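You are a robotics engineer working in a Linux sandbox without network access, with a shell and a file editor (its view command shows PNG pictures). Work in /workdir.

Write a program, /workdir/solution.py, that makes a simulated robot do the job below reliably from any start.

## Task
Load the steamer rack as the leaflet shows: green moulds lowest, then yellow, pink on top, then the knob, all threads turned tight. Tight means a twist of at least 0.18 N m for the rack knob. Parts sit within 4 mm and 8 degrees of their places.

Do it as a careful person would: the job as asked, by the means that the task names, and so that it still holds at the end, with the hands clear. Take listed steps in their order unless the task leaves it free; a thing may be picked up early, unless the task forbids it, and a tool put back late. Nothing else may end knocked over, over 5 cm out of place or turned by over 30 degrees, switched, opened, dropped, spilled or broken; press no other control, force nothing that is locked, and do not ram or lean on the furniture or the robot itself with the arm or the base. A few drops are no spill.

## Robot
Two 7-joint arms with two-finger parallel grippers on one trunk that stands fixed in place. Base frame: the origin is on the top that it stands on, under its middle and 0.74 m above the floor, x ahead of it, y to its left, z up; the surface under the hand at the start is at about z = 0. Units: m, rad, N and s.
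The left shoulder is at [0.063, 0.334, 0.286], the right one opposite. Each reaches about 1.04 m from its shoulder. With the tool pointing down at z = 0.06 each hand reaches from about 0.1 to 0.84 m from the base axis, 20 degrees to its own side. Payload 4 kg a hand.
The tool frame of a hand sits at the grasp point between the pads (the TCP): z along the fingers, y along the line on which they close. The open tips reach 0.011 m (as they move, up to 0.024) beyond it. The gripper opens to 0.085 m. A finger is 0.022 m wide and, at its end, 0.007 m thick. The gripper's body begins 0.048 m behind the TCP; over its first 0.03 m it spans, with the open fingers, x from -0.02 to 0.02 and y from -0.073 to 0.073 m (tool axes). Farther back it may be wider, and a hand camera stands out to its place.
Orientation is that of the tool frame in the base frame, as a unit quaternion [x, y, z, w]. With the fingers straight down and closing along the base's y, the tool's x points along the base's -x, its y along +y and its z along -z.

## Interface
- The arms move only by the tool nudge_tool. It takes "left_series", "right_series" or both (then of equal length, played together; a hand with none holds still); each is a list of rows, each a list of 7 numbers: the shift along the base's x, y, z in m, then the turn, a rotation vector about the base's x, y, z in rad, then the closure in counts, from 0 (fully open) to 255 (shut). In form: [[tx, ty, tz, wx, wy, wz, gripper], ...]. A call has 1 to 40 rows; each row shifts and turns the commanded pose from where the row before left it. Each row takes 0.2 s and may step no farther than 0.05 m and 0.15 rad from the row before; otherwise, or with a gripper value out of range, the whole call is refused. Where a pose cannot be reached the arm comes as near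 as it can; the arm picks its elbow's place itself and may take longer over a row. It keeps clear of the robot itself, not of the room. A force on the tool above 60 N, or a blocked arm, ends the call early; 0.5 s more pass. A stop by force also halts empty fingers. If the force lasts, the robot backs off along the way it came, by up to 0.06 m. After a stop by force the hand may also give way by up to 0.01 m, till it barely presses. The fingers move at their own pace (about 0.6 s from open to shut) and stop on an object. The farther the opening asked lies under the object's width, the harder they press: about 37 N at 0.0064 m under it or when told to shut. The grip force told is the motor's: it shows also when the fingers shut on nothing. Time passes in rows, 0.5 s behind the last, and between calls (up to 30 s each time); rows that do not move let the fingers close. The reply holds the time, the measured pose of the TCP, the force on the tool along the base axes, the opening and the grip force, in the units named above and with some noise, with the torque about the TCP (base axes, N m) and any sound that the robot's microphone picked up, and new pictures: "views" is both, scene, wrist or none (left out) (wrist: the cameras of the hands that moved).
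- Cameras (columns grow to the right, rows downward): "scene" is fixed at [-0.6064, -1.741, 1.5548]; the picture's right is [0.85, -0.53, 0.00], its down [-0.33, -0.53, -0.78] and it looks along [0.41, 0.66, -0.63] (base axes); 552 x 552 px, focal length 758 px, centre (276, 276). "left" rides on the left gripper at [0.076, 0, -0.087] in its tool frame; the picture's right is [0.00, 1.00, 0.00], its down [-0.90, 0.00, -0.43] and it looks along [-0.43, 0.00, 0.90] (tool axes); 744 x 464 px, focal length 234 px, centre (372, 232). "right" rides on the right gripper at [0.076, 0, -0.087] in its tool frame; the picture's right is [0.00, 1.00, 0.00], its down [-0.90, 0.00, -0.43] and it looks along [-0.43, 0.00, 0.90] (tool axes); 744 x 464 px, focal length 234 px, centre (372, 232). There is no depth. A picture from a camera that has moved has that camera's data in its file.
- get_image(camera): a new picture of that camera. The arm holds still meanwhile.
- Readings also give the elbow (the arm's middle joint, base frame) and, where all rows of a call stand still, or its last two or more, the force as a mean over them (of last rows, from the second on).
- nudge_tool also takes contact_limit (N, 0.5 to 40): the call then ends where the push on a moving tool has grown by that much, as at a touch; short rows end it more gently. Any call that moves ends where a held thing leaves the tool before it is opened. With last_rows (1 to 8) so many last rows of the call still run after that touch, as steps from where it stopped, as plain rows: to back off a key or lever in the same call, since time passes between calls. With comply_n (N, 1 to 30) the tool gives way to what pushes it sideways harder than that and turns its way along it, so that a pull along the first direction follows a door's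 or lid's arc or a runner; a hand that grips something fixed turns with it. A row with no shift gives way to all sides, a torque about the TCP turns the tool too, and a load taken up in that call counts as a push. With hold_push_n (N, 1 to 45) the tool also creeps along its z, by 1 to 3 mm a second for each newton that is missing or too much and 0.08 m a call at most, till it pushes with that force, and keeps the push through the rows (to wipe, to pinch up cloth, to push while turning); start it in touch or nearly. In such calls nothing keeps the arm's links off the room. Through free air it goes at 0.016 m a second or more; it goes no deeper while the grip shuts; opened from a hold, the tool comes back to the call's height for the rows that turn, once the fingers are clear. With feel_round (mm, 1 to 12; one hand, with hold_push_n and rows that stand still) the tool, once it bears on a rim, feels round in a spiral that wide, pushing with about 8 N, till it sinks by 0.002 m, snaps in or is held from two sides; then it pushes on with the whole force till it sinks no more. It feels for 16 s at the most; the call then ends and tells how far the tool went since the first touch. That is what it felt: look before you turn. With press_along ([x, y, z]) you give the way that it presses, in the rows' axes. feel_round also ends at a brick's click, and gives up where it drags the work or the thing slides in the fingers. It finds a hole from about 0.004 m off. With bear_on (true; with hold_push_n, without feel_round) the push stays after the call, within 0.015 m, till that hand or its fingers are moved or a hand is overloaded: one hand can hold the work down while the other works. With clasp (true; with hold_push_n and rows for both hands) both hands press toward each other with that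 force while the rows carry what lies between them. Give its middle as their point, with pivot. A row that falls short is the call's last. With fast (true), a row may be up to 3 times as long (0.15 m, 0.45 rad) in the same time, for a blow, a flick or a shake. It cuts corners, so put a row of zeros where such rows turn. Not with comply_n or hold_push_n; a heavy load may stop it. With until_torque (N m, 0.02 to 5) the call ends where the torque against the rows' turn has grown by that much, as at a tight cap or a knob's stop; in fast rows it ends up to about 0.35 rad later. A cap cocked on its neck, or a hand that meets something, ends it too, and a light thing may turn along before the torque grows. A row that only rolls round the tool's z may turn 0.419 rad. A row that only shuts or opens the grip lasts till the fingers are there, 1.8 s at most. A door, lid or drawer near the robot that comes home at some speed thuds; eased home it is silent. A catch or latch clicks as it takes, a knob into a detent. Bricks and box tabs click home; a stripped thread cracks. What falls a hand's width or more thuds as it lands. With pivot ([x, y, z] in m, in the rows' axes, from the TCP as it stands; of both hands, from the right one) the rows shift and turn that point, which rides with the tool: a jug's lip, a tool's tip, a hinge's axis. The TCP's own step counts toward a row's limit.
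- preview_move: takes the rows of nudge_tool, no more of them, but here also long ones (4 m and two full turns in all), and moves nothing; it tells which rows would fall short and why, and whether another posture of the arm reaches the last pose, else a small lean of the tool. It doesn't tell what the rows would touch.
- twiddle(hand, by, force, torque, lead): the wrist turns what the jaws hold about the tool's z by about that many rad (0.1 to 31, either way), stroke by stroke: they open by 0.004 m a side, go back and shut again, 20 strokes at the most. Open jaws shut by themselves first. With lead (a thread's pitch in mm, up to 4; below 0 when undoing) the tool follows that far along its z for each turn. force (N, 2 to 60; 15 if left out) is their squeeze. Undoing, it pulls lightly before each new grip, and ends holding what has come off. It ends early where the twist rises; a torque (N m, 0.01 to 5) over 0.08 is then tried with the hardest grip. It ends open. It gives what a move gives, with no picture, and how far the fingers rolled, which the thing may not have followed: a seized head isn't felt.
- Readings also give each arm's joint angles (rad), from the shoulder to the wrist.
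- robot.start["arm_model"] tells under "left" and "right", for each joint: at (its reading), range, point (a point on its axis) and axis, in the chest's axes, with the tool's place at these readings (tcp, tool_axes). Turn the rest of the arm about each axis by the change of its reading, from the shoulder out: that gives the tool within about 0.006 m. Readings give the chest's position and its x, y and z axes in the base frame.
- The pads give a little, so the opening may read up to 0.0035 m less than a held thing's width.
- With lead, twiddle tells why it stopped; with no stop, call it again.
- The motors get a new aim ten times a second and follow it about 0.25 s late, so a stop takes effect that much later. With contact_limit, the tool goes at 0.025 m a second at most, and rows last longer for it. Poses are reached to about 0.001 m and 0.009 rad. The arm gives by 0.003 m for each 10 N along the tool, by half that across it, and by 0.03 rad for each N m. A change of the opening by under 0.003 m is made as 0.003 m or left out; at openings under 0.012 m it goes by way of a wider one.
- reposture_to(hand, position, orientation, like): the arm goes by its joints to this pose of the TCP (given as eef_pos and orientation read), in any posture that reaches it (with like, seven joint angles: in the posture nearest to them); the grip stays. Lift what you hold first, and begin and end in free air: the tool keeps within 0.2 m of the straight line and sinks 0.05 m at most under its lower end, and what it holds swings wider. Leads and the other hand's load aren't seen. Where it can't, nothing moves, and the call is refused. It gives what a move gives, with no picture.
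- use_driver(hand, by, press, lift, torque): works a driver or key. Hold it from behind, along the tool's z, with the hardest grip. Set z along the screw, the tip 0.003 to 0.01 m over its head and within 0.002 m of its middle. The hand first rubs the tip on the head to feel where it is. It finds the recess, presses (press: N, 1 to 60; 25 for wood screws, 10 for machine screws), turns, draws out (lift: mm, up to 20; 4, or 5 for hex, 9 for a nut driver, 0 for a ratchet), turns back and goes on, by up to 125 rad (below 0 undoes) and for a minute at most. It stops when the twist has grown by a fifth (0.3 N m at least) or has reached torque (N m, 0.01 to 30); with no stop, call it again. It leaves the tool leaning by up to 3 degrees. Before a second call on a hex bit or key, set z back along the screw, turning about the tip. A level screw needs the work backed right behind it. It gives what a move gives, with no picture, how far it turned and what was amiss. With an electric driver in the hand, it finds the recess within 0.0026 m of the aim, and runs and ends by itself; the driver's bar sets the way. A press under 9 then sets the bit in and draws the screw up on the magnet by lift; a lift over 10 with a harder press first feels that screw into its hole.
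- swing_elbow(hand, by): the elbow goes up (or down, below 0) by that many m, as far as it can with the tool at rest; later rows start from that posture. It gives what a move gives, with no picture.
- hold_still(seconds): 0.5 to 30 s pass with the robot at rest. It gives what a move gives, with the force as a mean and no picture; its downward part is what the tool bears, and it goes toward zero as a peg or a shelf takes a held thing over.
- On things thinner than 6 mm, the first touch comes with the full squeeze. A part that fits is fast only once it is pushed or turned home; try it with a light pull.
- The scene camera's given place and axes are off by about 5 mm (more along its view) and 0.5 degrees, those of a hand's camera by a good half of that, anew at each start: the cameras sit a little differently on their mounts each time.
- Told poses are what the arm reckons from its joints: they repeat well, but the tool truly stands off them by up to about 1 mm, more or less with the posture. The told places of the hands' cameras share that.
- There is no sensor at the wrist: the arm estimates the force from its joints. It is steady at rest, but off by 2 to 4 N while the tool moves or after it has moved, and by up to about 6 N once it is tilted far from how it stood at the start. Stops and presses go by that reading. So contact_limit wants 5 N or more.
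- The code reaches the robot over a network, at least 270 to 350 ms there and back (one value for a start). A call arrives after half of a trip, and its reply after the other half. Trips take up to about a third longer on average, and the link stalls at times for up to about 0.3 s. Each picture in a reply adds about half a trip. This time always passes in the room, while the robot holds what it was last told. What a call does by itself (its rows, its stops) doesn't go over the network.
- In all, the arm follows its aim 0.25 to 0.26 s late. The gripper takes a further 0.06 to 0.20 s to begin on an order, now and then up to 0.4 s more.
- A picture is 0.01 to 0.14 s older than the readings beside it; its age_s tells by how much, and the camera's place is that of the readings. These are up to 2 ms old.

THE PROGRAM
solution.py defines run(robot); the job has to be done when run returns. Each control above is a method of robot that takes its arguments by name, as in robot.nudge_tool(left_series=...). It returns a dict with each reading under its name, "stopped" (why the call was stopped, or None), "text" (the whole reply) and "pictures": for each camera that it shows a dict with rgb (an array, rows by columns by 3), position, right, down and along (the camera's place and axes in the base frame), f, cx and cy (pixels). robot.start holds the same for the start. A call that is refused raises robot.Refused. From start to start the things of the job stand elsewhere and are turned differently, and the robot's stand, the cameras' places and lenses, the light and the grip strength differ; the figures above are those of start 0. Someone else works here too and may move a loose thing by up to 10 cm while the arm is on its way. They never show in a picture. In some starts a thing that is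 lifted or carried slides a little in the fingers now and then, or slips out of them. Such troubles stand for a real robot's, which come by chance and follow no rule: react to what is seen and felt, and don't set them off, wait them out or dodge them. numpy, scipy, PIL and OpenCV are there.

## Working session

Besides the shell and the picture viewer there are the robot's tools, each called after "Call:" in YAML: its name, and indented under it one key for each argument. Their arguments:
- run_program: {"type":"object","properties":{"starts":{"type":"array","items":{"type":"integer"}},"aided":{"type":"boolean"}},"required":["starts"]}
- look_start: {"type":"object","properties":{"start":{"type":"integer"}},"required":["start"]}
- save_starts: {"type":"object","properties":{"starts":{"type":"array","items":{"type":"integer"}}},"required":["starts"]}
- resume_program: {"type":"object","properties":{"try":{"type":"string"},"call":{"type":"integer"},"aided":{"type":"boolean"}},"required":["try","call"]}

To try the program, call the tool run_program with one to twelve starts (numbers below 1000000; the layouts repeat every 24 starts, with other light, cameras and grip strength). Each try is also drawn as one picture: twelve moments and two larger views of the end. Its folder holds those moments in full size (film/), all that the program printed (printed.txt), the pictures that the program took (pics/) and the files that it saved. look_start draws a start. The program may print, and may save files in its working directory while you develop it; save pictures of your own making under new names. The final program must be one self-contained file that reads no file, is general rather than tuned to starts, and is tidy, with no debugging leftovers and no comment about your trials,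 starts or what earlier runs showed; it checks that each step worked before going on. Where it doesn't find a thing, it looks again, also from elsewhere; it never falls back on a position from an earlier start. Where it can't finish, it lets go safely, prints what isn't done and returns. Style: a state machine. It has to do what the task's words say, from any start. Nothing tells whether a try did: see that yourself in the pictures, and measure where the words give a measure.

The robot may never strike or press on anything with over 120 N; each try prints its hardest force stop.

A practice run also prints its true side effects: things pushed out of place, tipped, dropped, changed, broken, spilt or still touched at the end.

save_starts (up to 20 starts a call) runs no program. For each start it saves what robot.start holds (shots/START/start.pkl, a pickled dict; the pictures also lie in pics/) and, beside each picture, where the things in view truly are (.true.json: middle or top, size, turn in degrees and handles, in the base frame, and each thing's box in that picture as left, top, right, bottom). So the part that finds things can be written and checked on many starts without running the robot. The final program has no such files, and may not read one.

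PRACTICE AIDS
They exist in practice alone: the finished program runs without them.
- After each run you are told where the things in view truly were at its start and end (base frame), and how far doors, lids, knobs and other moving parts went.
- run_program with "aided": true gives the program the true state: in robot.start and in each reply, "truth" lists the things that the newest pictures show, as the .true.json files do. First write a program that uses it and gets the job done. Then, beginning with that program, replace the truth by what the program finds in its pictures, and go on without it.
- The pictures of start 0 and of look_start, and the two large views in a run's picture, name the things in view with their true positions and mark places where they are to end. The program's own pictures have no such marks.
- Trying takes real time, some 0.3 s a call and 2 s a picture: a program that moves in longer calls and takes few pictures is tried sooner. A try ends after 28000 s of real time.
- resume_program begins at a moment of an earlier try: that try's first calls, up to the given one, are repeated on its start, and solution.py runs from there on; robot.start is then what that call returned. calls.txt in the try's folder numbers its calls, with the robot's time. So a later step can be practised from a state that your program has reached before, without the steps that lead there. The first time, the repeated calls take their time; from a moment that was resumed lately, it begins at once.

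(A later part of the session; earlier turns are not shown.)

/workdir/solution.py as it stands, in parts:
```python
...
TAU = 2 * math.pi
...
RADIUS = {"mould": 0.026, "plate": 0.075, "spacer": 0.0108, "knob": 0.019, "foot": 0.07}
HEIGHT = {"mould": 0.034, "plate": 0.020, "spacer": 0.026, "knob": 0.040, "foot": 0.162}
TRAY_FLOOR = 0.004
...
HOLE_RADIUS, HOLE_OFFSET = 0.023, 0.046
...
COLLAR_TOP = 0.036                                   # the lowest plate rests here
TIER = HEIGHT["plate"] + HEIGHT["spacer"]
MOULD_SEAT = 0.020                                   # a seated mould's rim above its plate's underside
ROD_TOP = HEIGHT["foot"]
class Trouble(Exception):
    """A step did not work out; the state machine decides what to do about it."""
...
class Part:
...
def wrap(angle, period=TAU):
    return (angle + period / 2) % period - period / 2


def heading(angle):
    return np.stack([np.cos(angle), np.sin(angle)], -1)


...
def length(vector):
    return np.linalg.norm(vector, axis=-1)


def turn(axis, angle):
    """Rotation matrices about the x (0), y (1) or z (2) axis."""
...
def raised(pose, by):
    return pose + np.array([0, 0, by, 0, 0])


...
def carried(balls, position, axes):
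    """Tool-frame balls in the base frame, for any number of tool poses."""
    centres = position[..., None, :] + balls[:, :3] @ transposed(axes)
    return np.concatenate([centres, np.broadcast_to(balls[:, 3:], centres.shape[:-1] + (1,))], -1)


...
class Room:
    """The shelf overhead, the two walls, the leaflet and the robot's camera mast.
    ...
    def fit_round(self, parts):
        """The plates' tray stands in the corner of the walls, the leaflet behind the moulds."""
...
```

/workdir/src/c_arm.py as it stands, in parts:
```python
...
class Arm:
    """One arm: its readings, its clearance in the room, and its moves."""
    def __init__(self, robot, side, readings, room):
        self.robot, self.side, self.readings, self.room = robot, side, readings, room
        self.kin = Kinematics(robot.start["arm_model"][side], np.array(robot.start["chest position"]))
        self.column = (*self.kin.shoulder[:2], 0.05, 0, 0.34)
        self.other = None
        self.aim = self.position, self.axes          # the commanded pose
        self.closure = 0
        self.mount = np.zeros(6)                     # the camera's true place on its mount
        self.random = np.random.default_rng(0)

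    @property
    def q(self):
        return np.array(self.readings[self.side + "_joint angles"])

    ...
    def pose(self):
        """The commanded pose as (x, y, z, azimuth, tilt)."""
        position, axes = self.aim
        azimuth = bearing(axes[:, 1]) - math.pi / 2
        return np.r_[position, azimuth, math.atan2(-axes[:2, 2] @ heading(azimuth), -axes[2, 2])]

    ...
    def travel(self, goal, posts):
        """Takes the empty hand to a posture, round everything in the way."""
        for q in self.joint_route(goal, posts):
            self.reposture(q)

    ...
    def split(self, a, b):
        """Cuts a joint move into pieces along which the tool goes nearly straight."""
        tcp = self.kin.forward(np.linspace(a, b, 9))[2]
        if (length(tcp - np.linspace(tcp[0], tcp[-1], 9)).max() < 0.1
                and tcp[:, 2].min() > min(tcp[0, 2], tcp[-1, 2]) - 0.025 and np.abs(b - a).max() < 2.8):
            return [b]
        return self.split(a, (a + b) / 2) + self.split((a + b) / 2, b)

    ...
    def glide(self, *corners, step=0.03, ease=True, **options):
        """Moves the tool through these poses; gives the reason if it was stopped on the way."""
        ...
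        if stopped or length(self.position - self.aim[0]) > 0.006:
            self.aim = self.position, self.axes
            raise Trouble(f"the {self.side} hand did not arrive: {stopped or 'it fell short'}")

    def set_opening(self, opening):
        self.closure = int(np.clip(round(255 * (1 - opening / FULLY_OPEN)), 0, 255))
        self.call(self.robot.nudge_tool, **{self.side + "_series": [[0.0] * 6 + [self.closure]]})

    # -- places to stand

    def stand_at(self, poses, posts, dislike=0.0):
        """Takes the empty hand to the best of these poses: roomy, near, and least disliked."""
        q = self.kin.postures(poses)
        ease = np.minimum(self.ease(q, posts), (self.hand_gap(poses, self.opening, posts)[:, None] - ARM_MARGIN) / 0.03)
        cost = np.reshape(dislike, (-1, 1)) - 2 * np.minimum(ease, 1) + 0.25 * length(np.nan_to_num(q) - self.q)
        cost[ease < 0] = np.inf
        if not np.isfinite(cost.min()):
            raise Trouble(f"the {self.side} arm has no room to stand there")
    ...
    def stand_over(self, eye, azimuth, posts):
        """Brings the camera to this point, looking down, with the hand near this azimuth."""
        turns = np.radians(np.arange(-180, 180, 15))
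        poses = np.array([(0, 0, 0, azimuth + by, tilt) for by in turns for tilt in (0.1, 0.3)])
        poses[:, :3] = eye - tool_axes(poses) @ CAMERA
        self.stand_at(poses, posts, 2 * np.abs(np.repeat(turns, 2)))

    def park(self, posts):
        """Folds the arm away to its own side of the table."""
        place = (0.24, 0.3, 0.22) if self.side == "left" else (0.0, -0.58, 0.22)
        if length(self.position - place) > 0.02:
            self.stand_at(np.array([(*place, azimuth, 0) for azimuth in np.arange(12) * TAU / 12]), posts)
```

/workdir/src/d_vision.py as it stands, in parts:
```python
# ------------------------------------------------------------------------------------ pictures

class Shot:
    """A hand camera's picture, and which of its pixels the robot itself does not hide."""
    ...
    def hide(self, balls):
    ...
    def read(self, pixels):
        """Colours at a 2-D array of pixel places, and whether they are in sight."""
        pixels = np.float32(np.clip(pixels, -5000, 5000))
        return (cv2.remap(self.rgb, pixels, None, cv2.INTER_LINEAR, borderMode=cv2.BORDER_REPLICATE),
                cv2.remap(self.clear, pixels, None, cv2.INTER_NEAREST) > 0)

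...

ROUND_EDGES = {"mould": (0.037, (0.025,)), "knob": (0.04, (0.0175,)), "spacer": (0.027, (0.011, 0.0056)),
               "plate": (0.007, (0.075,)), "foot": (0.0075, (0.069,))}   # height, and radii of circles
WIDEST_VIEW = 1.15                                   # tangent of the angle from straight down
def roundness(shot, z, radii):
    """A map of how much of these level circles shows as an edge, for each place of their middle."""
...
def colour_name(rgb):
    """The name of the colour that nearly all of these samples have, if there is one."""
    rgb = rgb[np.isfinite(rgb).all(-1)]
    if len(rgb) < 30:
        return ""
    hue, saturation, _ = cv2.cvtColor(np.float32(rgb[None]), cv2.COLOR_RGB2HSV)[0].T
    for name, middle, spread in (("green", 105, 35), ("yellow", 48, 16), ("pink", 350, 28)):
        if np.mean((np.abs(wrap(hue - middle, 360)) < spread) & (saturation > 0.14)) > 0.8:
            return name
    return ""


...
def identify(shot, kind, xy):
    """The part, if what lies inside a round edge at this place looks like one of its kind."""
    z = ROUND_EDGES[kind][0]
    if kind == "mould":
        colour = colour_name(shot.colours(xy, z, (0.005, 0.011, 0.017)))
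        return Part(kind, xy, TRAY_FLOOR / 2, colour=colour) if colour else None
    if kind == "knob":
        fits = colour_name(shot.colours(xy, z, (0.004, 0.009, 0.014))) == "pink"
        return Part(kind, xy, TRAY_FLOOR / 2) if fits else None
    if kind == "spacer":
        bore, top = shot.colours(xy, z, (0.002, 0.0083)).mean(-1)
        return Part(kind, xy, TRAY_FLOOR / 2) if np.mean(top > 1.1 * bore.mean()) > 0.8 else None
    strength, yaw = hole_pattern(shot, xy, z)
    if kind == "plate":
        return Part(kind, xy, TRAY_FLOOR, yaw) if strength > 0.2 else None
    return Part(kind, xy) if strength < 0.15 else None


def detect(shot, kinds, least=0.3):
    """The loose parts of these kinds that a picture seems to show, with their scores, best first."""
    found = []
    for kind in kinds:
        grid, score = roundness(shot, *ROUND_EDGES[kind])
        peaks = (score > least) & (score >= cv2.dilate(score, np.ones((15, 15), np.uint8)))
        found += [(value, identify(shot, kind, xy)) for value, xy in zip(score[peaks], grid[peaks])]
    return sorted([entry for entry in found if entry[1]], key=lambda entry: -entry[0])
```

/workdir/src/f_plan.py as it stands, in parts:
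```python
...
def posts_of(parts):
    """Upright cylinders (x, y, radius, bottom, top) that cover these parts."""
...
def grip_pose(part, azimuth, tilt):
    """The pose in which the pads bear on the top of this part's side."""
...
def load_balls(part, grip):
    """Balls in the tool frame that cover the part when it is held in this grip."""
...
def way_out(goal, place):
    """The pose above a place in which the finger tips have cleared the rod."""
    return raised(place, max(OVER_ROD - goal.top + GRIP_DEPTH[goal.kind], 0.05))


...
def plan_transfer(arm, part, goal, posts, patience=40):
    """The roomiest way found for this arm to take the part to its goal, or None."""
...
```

```bash
cd /workdir; python - <<'E'
s=open('src/d_vision.py').read()
s=s.replace('''    for name, middle, spread in (("green", 105, 35), ("yellow", 48, 16), ("pink", 350, 28)):
        if np.mean((np.abs(wrap(hue - middle, 360)) < spread) & (saturation > 0.14)) > 0.8:
''','''    even = (saturation > 0.12) & (np.abs(saturation - np.median(saturation)) < 0.08)
    for name, middle, spread in (("green", 105, 38), ("yellow", 47, 19), ("pink", 345, 38)):
        if np.mean(even & (np.abs(wrap(hue - middle, 360)) < spread)) > 0.75:
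''')
s=s[:s.index('def detect(')]+'''def detect(shot, least):
    """The parts on the table that a picture seems to show, each with its score, best first."""
    found = []
    for kind, (z, radii) in ROUND_EDGES.items():         # a part covers those of the kinds after it
        grid, score = roundness(shot, z, radii)
        peaks = (score > least) & (score >= cv2.dilate(score, np.ones((15, 15), np.uint8)))
        for value, xy in sorted(zip(score[peaks], grid[peaks]), key=lambda peak: -peak[0]):
            covered = any(length(xy - part.xy) < RADIUS[part.kind] + RADIUS[kind] / 2
                          and known > min(value - 0.15, 0.55) for known, part in found)
            part = None if covered else identify(shot, kind, xy)
            if part:
                found.append((value, part))
    return sorted(found, key=lambda entry: -entry[0])


'''
s=s.replace('''ROUND_EDGES = {"mould": (0.037, (0.025,)), "knob": (0.04, (0.0175,)), "spacer": (0.027, (0.011, 0.0056)),
               "plate": (0.007, (0.075,)), "foot": (0.0075, (0.069,))}   # height, and radii of circles''','''ROUND_EDGES = {"plate": (0.007, (0.075,)), "foot": (0.0075, (0.069,)), "mould": (0.037, (0.025,)),
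               "knob": (0.04, (0.0175,)), "spacer": (0.027, (0.011, 0.0056))}    # height and radii''')
open('src/d_vision.py','w').write(s)
s=open('src/c_arm.py').read()
s=s.replace('''        self.mount = np.zeros(6)                     # the camera's true place on its mount
''','''        self.mount = np.zeros(6)                     # the camera's true place on its mount
        self.overview = []                           # its pictures of the whole table
''')
s=s.replace('''    # -- places to stand
''','''    def shot(self):
        return Shot(self, self.robot.get_image(camera=self.side)["pictures"][self.side])

    # -- places to stand
''')
open('src/c_arm.py','w').write(s)
E
cat > src/g_job.py <<'E'
# -------------------------------------------------------------------------------------- the job

STEPS = (["plate"] + ["green mould"] * 3 + ["spacer", "plate"] + ["yellow mould"] * 3
         + ["spacer", "plate"] + ["pink mould"] * 3 + ["knob"])
VIEWS = (("right", (0.33, -0.04, 0.36), 0), ("right", (0.3, -0.16, 0.36), -90), ("right", (0.3, -0.45, 0.36), 180),
         ("left", (0.38, 0.22, 0.33), 0), ("left", (0.32, -0.05, 0.36), 90), ("left", (0.33, 0.25, 0.36), 180))
MORE_VIEWS = (("right", (0.1, -0.6, 0.36), 90), ("right", (-0.12, -0.17, 0.36), -60), ("right", (-0.18, -0.4, 0.36), 0),
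              ("left", (0.2, 0.2, 0.36), -90), ("left", (0.45, 0.3, 0.33), -90), ("right", (0.42, -0.2, 0.36), 90))
ANYWHERE = [(0.3, 0, 1.0, 0, ROD_TOP + 0.005)]      # a post for a rod that has not been seen yet


class Job:
    """The state machine: each state does its work and gives the next state."""

    def __init__(self, robot):
        self.room, readings = Room(), dict(robot.start)
        self.arms = {side: Arm(robot, side, readings, self.room) for side in ("left", "right")}
        self.arms["left"].other, self.arms["right"].other = self.arms["right"], self.arms["left"]
        self.foot = None
        self.loose, self.rack = [], []               # parts on the table, and those on the rack
        self.transfer = None

    def run(self):
        state = self.survey
        while state:
            state = state()

    def posts(self, without=None):
        if self.foot is None:
            return ANYWHERE
        return posts_of([part for part in (self.foot, *self.rack, *self.loose) if part is not without])

    # -- finding the parts

    def survey(self):
        wanted = STEPS[len(self.rack):] + ["foot"]
        sightings = []
        for arm in self.arms.values():
            arm.overview = []
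        for count, (side, eye, azimuth) in enumerate(VIEWS + MORE_VIEWS, 1):
            arm = self.arms[side]
            arm.other.park(self.posts())
            arm.stand_over(np.array(eye), math.radians(azimuth), self.posts())
            arm.overview.append(arm.shot())
            sightings += detect(arm.overview[-1], 0.5)
            parts = best_sighted(sightings, wanted)
            if count >= len(VIEWS) and len(parts) == len(wanted):
                break
        else:
            raise Trouble("not all parts were found")
        for side in ("right", "left"):
            arm = self.arms[side]
            marks = [part for part in parts if part.kind in ("plate", "foot") or (part.kind, side) == ("mould", "right")]
            fit(arm.overview, marks, (8, 5, 3, 2), mount=True)
            fit(arm.overview, [part for part in parts if part.kind in ("spacer", "knob")], (6, 3, 2))
        self.foot = next(part for part in parts if part.kind == "foot")
        self.loose = [part for part in parts if part is not self.foot]
        self.room.fit_round(parts)
        return self.choose

    # -- one part after the other

    def goals(self):
        name, xy = STEPS[len(self.rack)], self.foot.xy
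        plates = [part for part in self.rack if part.kind == "plate"]
        if name == "plate":
            return [Part("plate", xy, COLLAR_TOP + TIER * len(plates), plates[-1].yaw if plates else 0.0)]
        if name in ("spacer", "knob"):
            return [Part(name, xy, plates[-1].top)]
        holes = [Part("mould", hole, plates[-1].base + MOULD_SEAT - HEIGHT["mould"], colour=name.split()[0])
                 for hole in xy + HOLE_OFFSET * heading(plates[-1].yaw + np.arange(3) * TAU / 3)]
        return [hole for hole in holes if not any(part.name == name and length(part.xy - hole.xy) < 0.02 for part in self.rack)]

    def choose(self):
        name = STEPS[len(self.rack)]
        for side in ("right", "left") if "mould" in name else ("left", "right"):
            arm = self.arms[side]
            arm.other.park(self.posts())
            plans = [plan_transfer(arm, part, goal, self.posts(part))
                     for part in self.loose if part.name == name for goal in self.goals()]
            if any(plans):
                self.transfer = max(filter(None, plans), key=lambda plan: plan.ease)
                return self.approach
        raise Trouble(f"no way was found to bring a {name} to the rack")

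    def approach(self):
        move = self.transfer
        arm, part = move.arm, move.part
        arm.set_opening(WIDTH[part.kind] + PLAY)
        arm.travel(move.posture, self.posts())
        shot = arm.shot()
        match = fit([shot], [part], (9, 5, 3, 2))[0]
        fit([shot, *arm.overview], [part], (3, 2), height=True)
        part.base = np.clip(part.base, 0, TRAY_FLOOR)
        match = fit([shot], [part], (3, 2))[0]
        move.pick = grip_pose(part, *move.pick[3:])
        return self.grasp

    def grasp(self):
        move = self.transfer
        arm, part = move.arm, move.part
        arm.move(raised(move.pick, arm.pose[2] - move.pick[2]), raised(move.pick, 0.025))
        stopped = arm.glide(move.pick, contact_limit=8)
        if stopped:
            raise Trouble(stopped)
        arm.set_opening(WIDTH[part.kind] - (0.004 if part.kind == "mould" else 0.012))
        self.loose.remove(part)
        return self.carry

    def carry(self):
        move = self.transfer
        move.arm.move(raised(move.pick, 0.01), step=0.006)
        move.arm.move(*move.carry)
        return self.seat

    def seat(self):
        move = self.transfer
        arm, goal, kind = move.arm, move.goal, move.part.kind
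        shift = arm.pose - move.pick
        held = Part(kind, arm.pose[:2] + turn(2, shift[3])[:2, :2] @ (move.part.xy - move.pick[:2]),
                    move.part.base + shift[2], move.part.yaw + shift[3])
        shot = arm.shot()
        fit([shot], [held], (6, 3, 2), height=kind == "plate")
        if kind == "mould":
            plate = [part for part in self.rack if part.kind == "plate"][-1]
            shot.hide(carried(load_balls(move.part, move.pick), arm.position, arm.axes))
            fit([shot], [plate], (6, 3, 2))
            holes = plate.xy + HOLE_OFFSET * heading(plate.yaw + np.arange(3) * TAU / 3)
            goal.xy = holes[length(holes - goal.xy).argmin()]
        over = arm.pose + np.r_[goal.xy - held.xy, 0, 0, 0]
        arm.move(over)
        place = raised(over, goal.base - held.base)
        stopped = arm.glide(raised(place, -0.001), contact_limit=8)
        move.place = arm.pose
        return self.release

    def release(self):
        move = self.transfer
        move.arm.set_opening(WIDTH[move.part.kind] + PLAY)
        move.arm.move(way_out(move.goal, move.place))
        self.rack.append(move.goal)
        move.arm.shot()
        return self.choose if len(self.rack) < len(STEPS) else None


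def best_sighted(sightings, wanted):
    """The wanted parts, as far as they were sighted, each where it was seen most and best."""
    groups = []
    for score, part in sorted(sightings, key=lambda entry: -entry[0]):
        group = next((g for g in groups if g[1].name == part.name and length(g[1].xy - part.xy) < 0.02), None)
        if group:
            group[0] += score - 0.4
        else:
            groups.append([score - 0.4, part])
    parts = []
    for weight, part in sorted(groups, key=lambda group: -group[0]):
        if (weight > 0.22 and sum(other.name == part.name for other in parts) < wanted.count(part.name)
                and all(length(other.xy - part.xy) > 0.8 * (RADIUS[other.kind] + RADIUS[part.kind]) for other in parts)):
            parts.append(part)
    return parts


def run(robot):
    Job(robot).run()
E
sed -i 's/return Part(kind, xy, TRAY_FLOOR \/ 2, colour=colour) if colour else None/return Part(kind, xy, TRAY_FLOOR, colour=colour) if colour else None/' src/d_vision.py
cat > dev/dbg.py <<'E'


# ---- development harness
import pickle as _pk, time as _tm, traceback as _tb
_LOG = open("log.txt", "w")
def L(*a):
    print(*a, file=_LOG, flush=True)
np.set_printoptions(precision=4, suppress=True, linewidth=200)
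_N = [0, 0]; _JOB = [None]
def _shot(self):
    r = self.robot.get_image(camera=self.side); p = r["pictures"][self.side]; _N[0] += 1; _N[1] += 1
    job = _JOB[0]
    d = dict(side=self.side, picture=p, truth=r.get("truth"), mount=self.mount, readings={k: v for k, v in self.readings.items() if k not in ("pictures", "truth", "arm_model")}, state=getattr(job, "_state", ""))
    for k in ("loose", "rack"): d[k] = [(q.kind, q.xy, q.base, q.yaw, q.colour) for q in getattr(job, k)]
    d["foot"] = job.foot and job.foot.xy
    T = job.transfer
    if T: d["move"] = dict(part=(T.part.kind, T.part.xy, T.part.base, T.part.yaw, T.part.colour), goal=(T.goal.kind, T.goal.xy, T.goal.base, T.goal.yaw, T.goal.colour), pick=T.pick)
    _pk.dump(d, open(f"s{_N[0]:03d}.pkl", "wb")); L(f"  #{_N[1]} shot s{_N[0]:03d}", self.side)
    if r.get("truth") and job.foot is not None:
        L("    truth near rack:", [(t["name"].split()[0][:3] + t["name"].split()[-1][:2], t["centre"], t.get("yaw"), t.get("tilt")) for t in r["truth"] if length(np.array(t.get("centre", [9, 9])[:2]) - job.foot.xy) < 0.08][-4:])
    return Shot(self, p)
Arm.shot = _shot
_call = Arm.call
def _c(self, control, **a):
    _call(self, control, **a); r = self.readings; _N[1] += 1
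    rows = a.get(self.side + "_series")
    L(f"  #{_N[1]} t{r['t']} {self.side[0]} {len(rows) if rows else 'other'} {({k: v for k, v in a.items() if 'series' not in k and k not in ('position', 'orientation', 'like', 'hand')})} pos {self.position} F {self.force} M {r[self.side + '_moment']} open {self.opening} grip {r[self.side + '_finger_force']} stop {r['stopped']}",
      [l for l in r["text"].split("\n") if not l.startswith(("left_", "right_", "t:", "chest", "truth"))][:4] or "")
Arm.call = _c
_fit = fit
def fit(shots, parts, *a, **k):
    before = [np.r_[p.xy, p.base] for p in parts]; m = _fit(shots, parts, *a, **k)
    if len(parts) == 1: L(f"  fit {parts[0].name} n{len(shots)} -> {parts[0].xy} base {parts[0].base:.4f} yaw {math.degrees(parts[0].yaw):.1f} d {((np.r_[parts[0].xy, parts[0].base] - before[0]) * 1000).round(1)} match {m.round(2)}")
    else: L(f"  fit {len(parts)} parts match {m.round(2)} mount {(shots[0].arm.mount * 1000).round(1)}")
    return m
def _wrap(name):
    f = getattr(Job, name)
    def g(self):
        _JOB[0] = self; self._state = name; t = _tm.process_time(); L(f"== {name} (rack {len(self.rack)})")
        try: n = f(self)
        except Exception as e:
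            L("!! ", name, repr(e)); print("!!", len(self.rack), name, repr(e))
            if not isinstance(e, Trouble): L(_tb.format_exc())
            raise
        if name == "choose" and self.transfer: T = self.transfer; L(f"  plan {T.arm.side} {T.part.name} {T.part.xy} -> {T.goal.xy} az {np.degrees(T.pick[3]):.0f}->{np.degrees(T.place[3]):.0f} tilt {np.degrees(T.pick[4]):.0f} ease {T.ease:.2f} cpu {_tm.process_time() - t:.1f}")
        if name == "survey": L("  parts", [(p.name, p.xy.round(4).tolist()) for p in [self.foot] + self.loose if p])
        return n
    g.__name__ = name
    setattr(Job, name, g)
for _n, _f in list(vars(Job).items()):
    if callable(_f) and _n in ("survey", "choose", "approach", "grasp", "carry", "align", "seat", "release", "check", "tighten", "screw", "recover", "finish", "give_up", "put_back", "inspect"): _wrap(_n)
E
cat > dev/e5.py <<'E'
def run(robot):
    job = Job(robot); state = job.survey
    try:
        while state and len(job.rack) < 6:
            state = state()
    except Trouble as e: print(e)
E
cat src/*.py dev/dbg.py dev/e5.py > solution.py
```

```text
(no output)
```

Call:
run_program:
  starts: [7]
  aided: true

```text
start 7: the program ran to its end; ended at 384 s after 135 calls; force stops 0; side effects: none; picture: runs/009_start7/film.png
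truly, at the start (base frame, m): steamer rack foot middle [0.404, 0.001, 0.081], turned -52.0 degrees; steamer plate middle [0.308, 0.367, 0.014], turned -90.0 degrees; green cake mould middle [0.358, -0.24, 0.021], turned -90.0 degrees; green cake mould middle [0.28, -0.162, 0.021], turned -90.0 degrees; green cake mould middle [0.452, -0.311, 0.021], turned 166.0 degrees; rack spacer middle [0.358, 0.537, 0.013], turned -117.0 degrees; steamer plate middle [0.308, 0.203, 0.014], turned -90.0 degrees; yellow cake mould middle [0.28, -0.318, 0.021], turned -90.0 degrees; yellow cake mould middle [0.358, -0.162, 0.021], turned -90.0 degrees; yellow cake mould middle [0.436, -0.24, 0.021], turned -90.0 degrees; rack spacer middle [0.504, 0.497, 0.013], turned -67.0 degrees; steamer plate middle [0.449, 0.285, 0.014], turned -90.0 degrees; pink cake mould middle [0.272, -0.235, 0.021], turned -7.0 degrees; pink cake mould middle [0.358, -0.318, 0.021], turned -90.0 degrees; pink cake mould middle [0.459, -0.154, 0.021], turned -38.0 degrees; rack knob middle [0.463, 0.165, 0.024], turned -90.0 degrees
truly, at the end (base frame, m): steamer rack foot middle [0.404, 0.001, 0.081], turned -52.0 degrees; steamer plate middle [0.308, 0.367, 0.014], turned -90.0 degrees; green cake mould middle [0.375, -0.034, 0.036], turned -139.0 degrees; green cake mould middle [0.386, 0.045, 0.036], turned -59.0 degrees; green cake mould middle [0.448, -0.006, 0.036], turned -129.0 degrees; rack spacer middle [0.358, 0.537, 0.013], turned -117.0 degrees; steamer plate middle [0.403, 0.001, 0.044], turned -98.0 degrees; yellow cake mould middle [0.28, -0.318, 0.021], turned -90.0 degrees; yellow cake mould middle [0.358, -0.162, 0.021], turned -90.0 degrees; yellow cake mould middle [0.436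, -0.24, 0.021], turned -90.0 degrees; rack spacer middle [0.404, 0.0, 0.067], turned -127.0 degrees; steamer plate middle [0.404, 0.0, 0.09], turned -98.0 degrees; pink cake mould middle [0.272, -0.235, 0.021], turned -7.0 degrees; pink cake mould middle [0.358, -0.318, 0.021], turned -90.0 degrees; pink cake mould middle [0.459, -0.154, 0.021], turned -38.0 degrees; rack knob middle [0.463, 0.165, 0.024], turned -90.0 degrees
```

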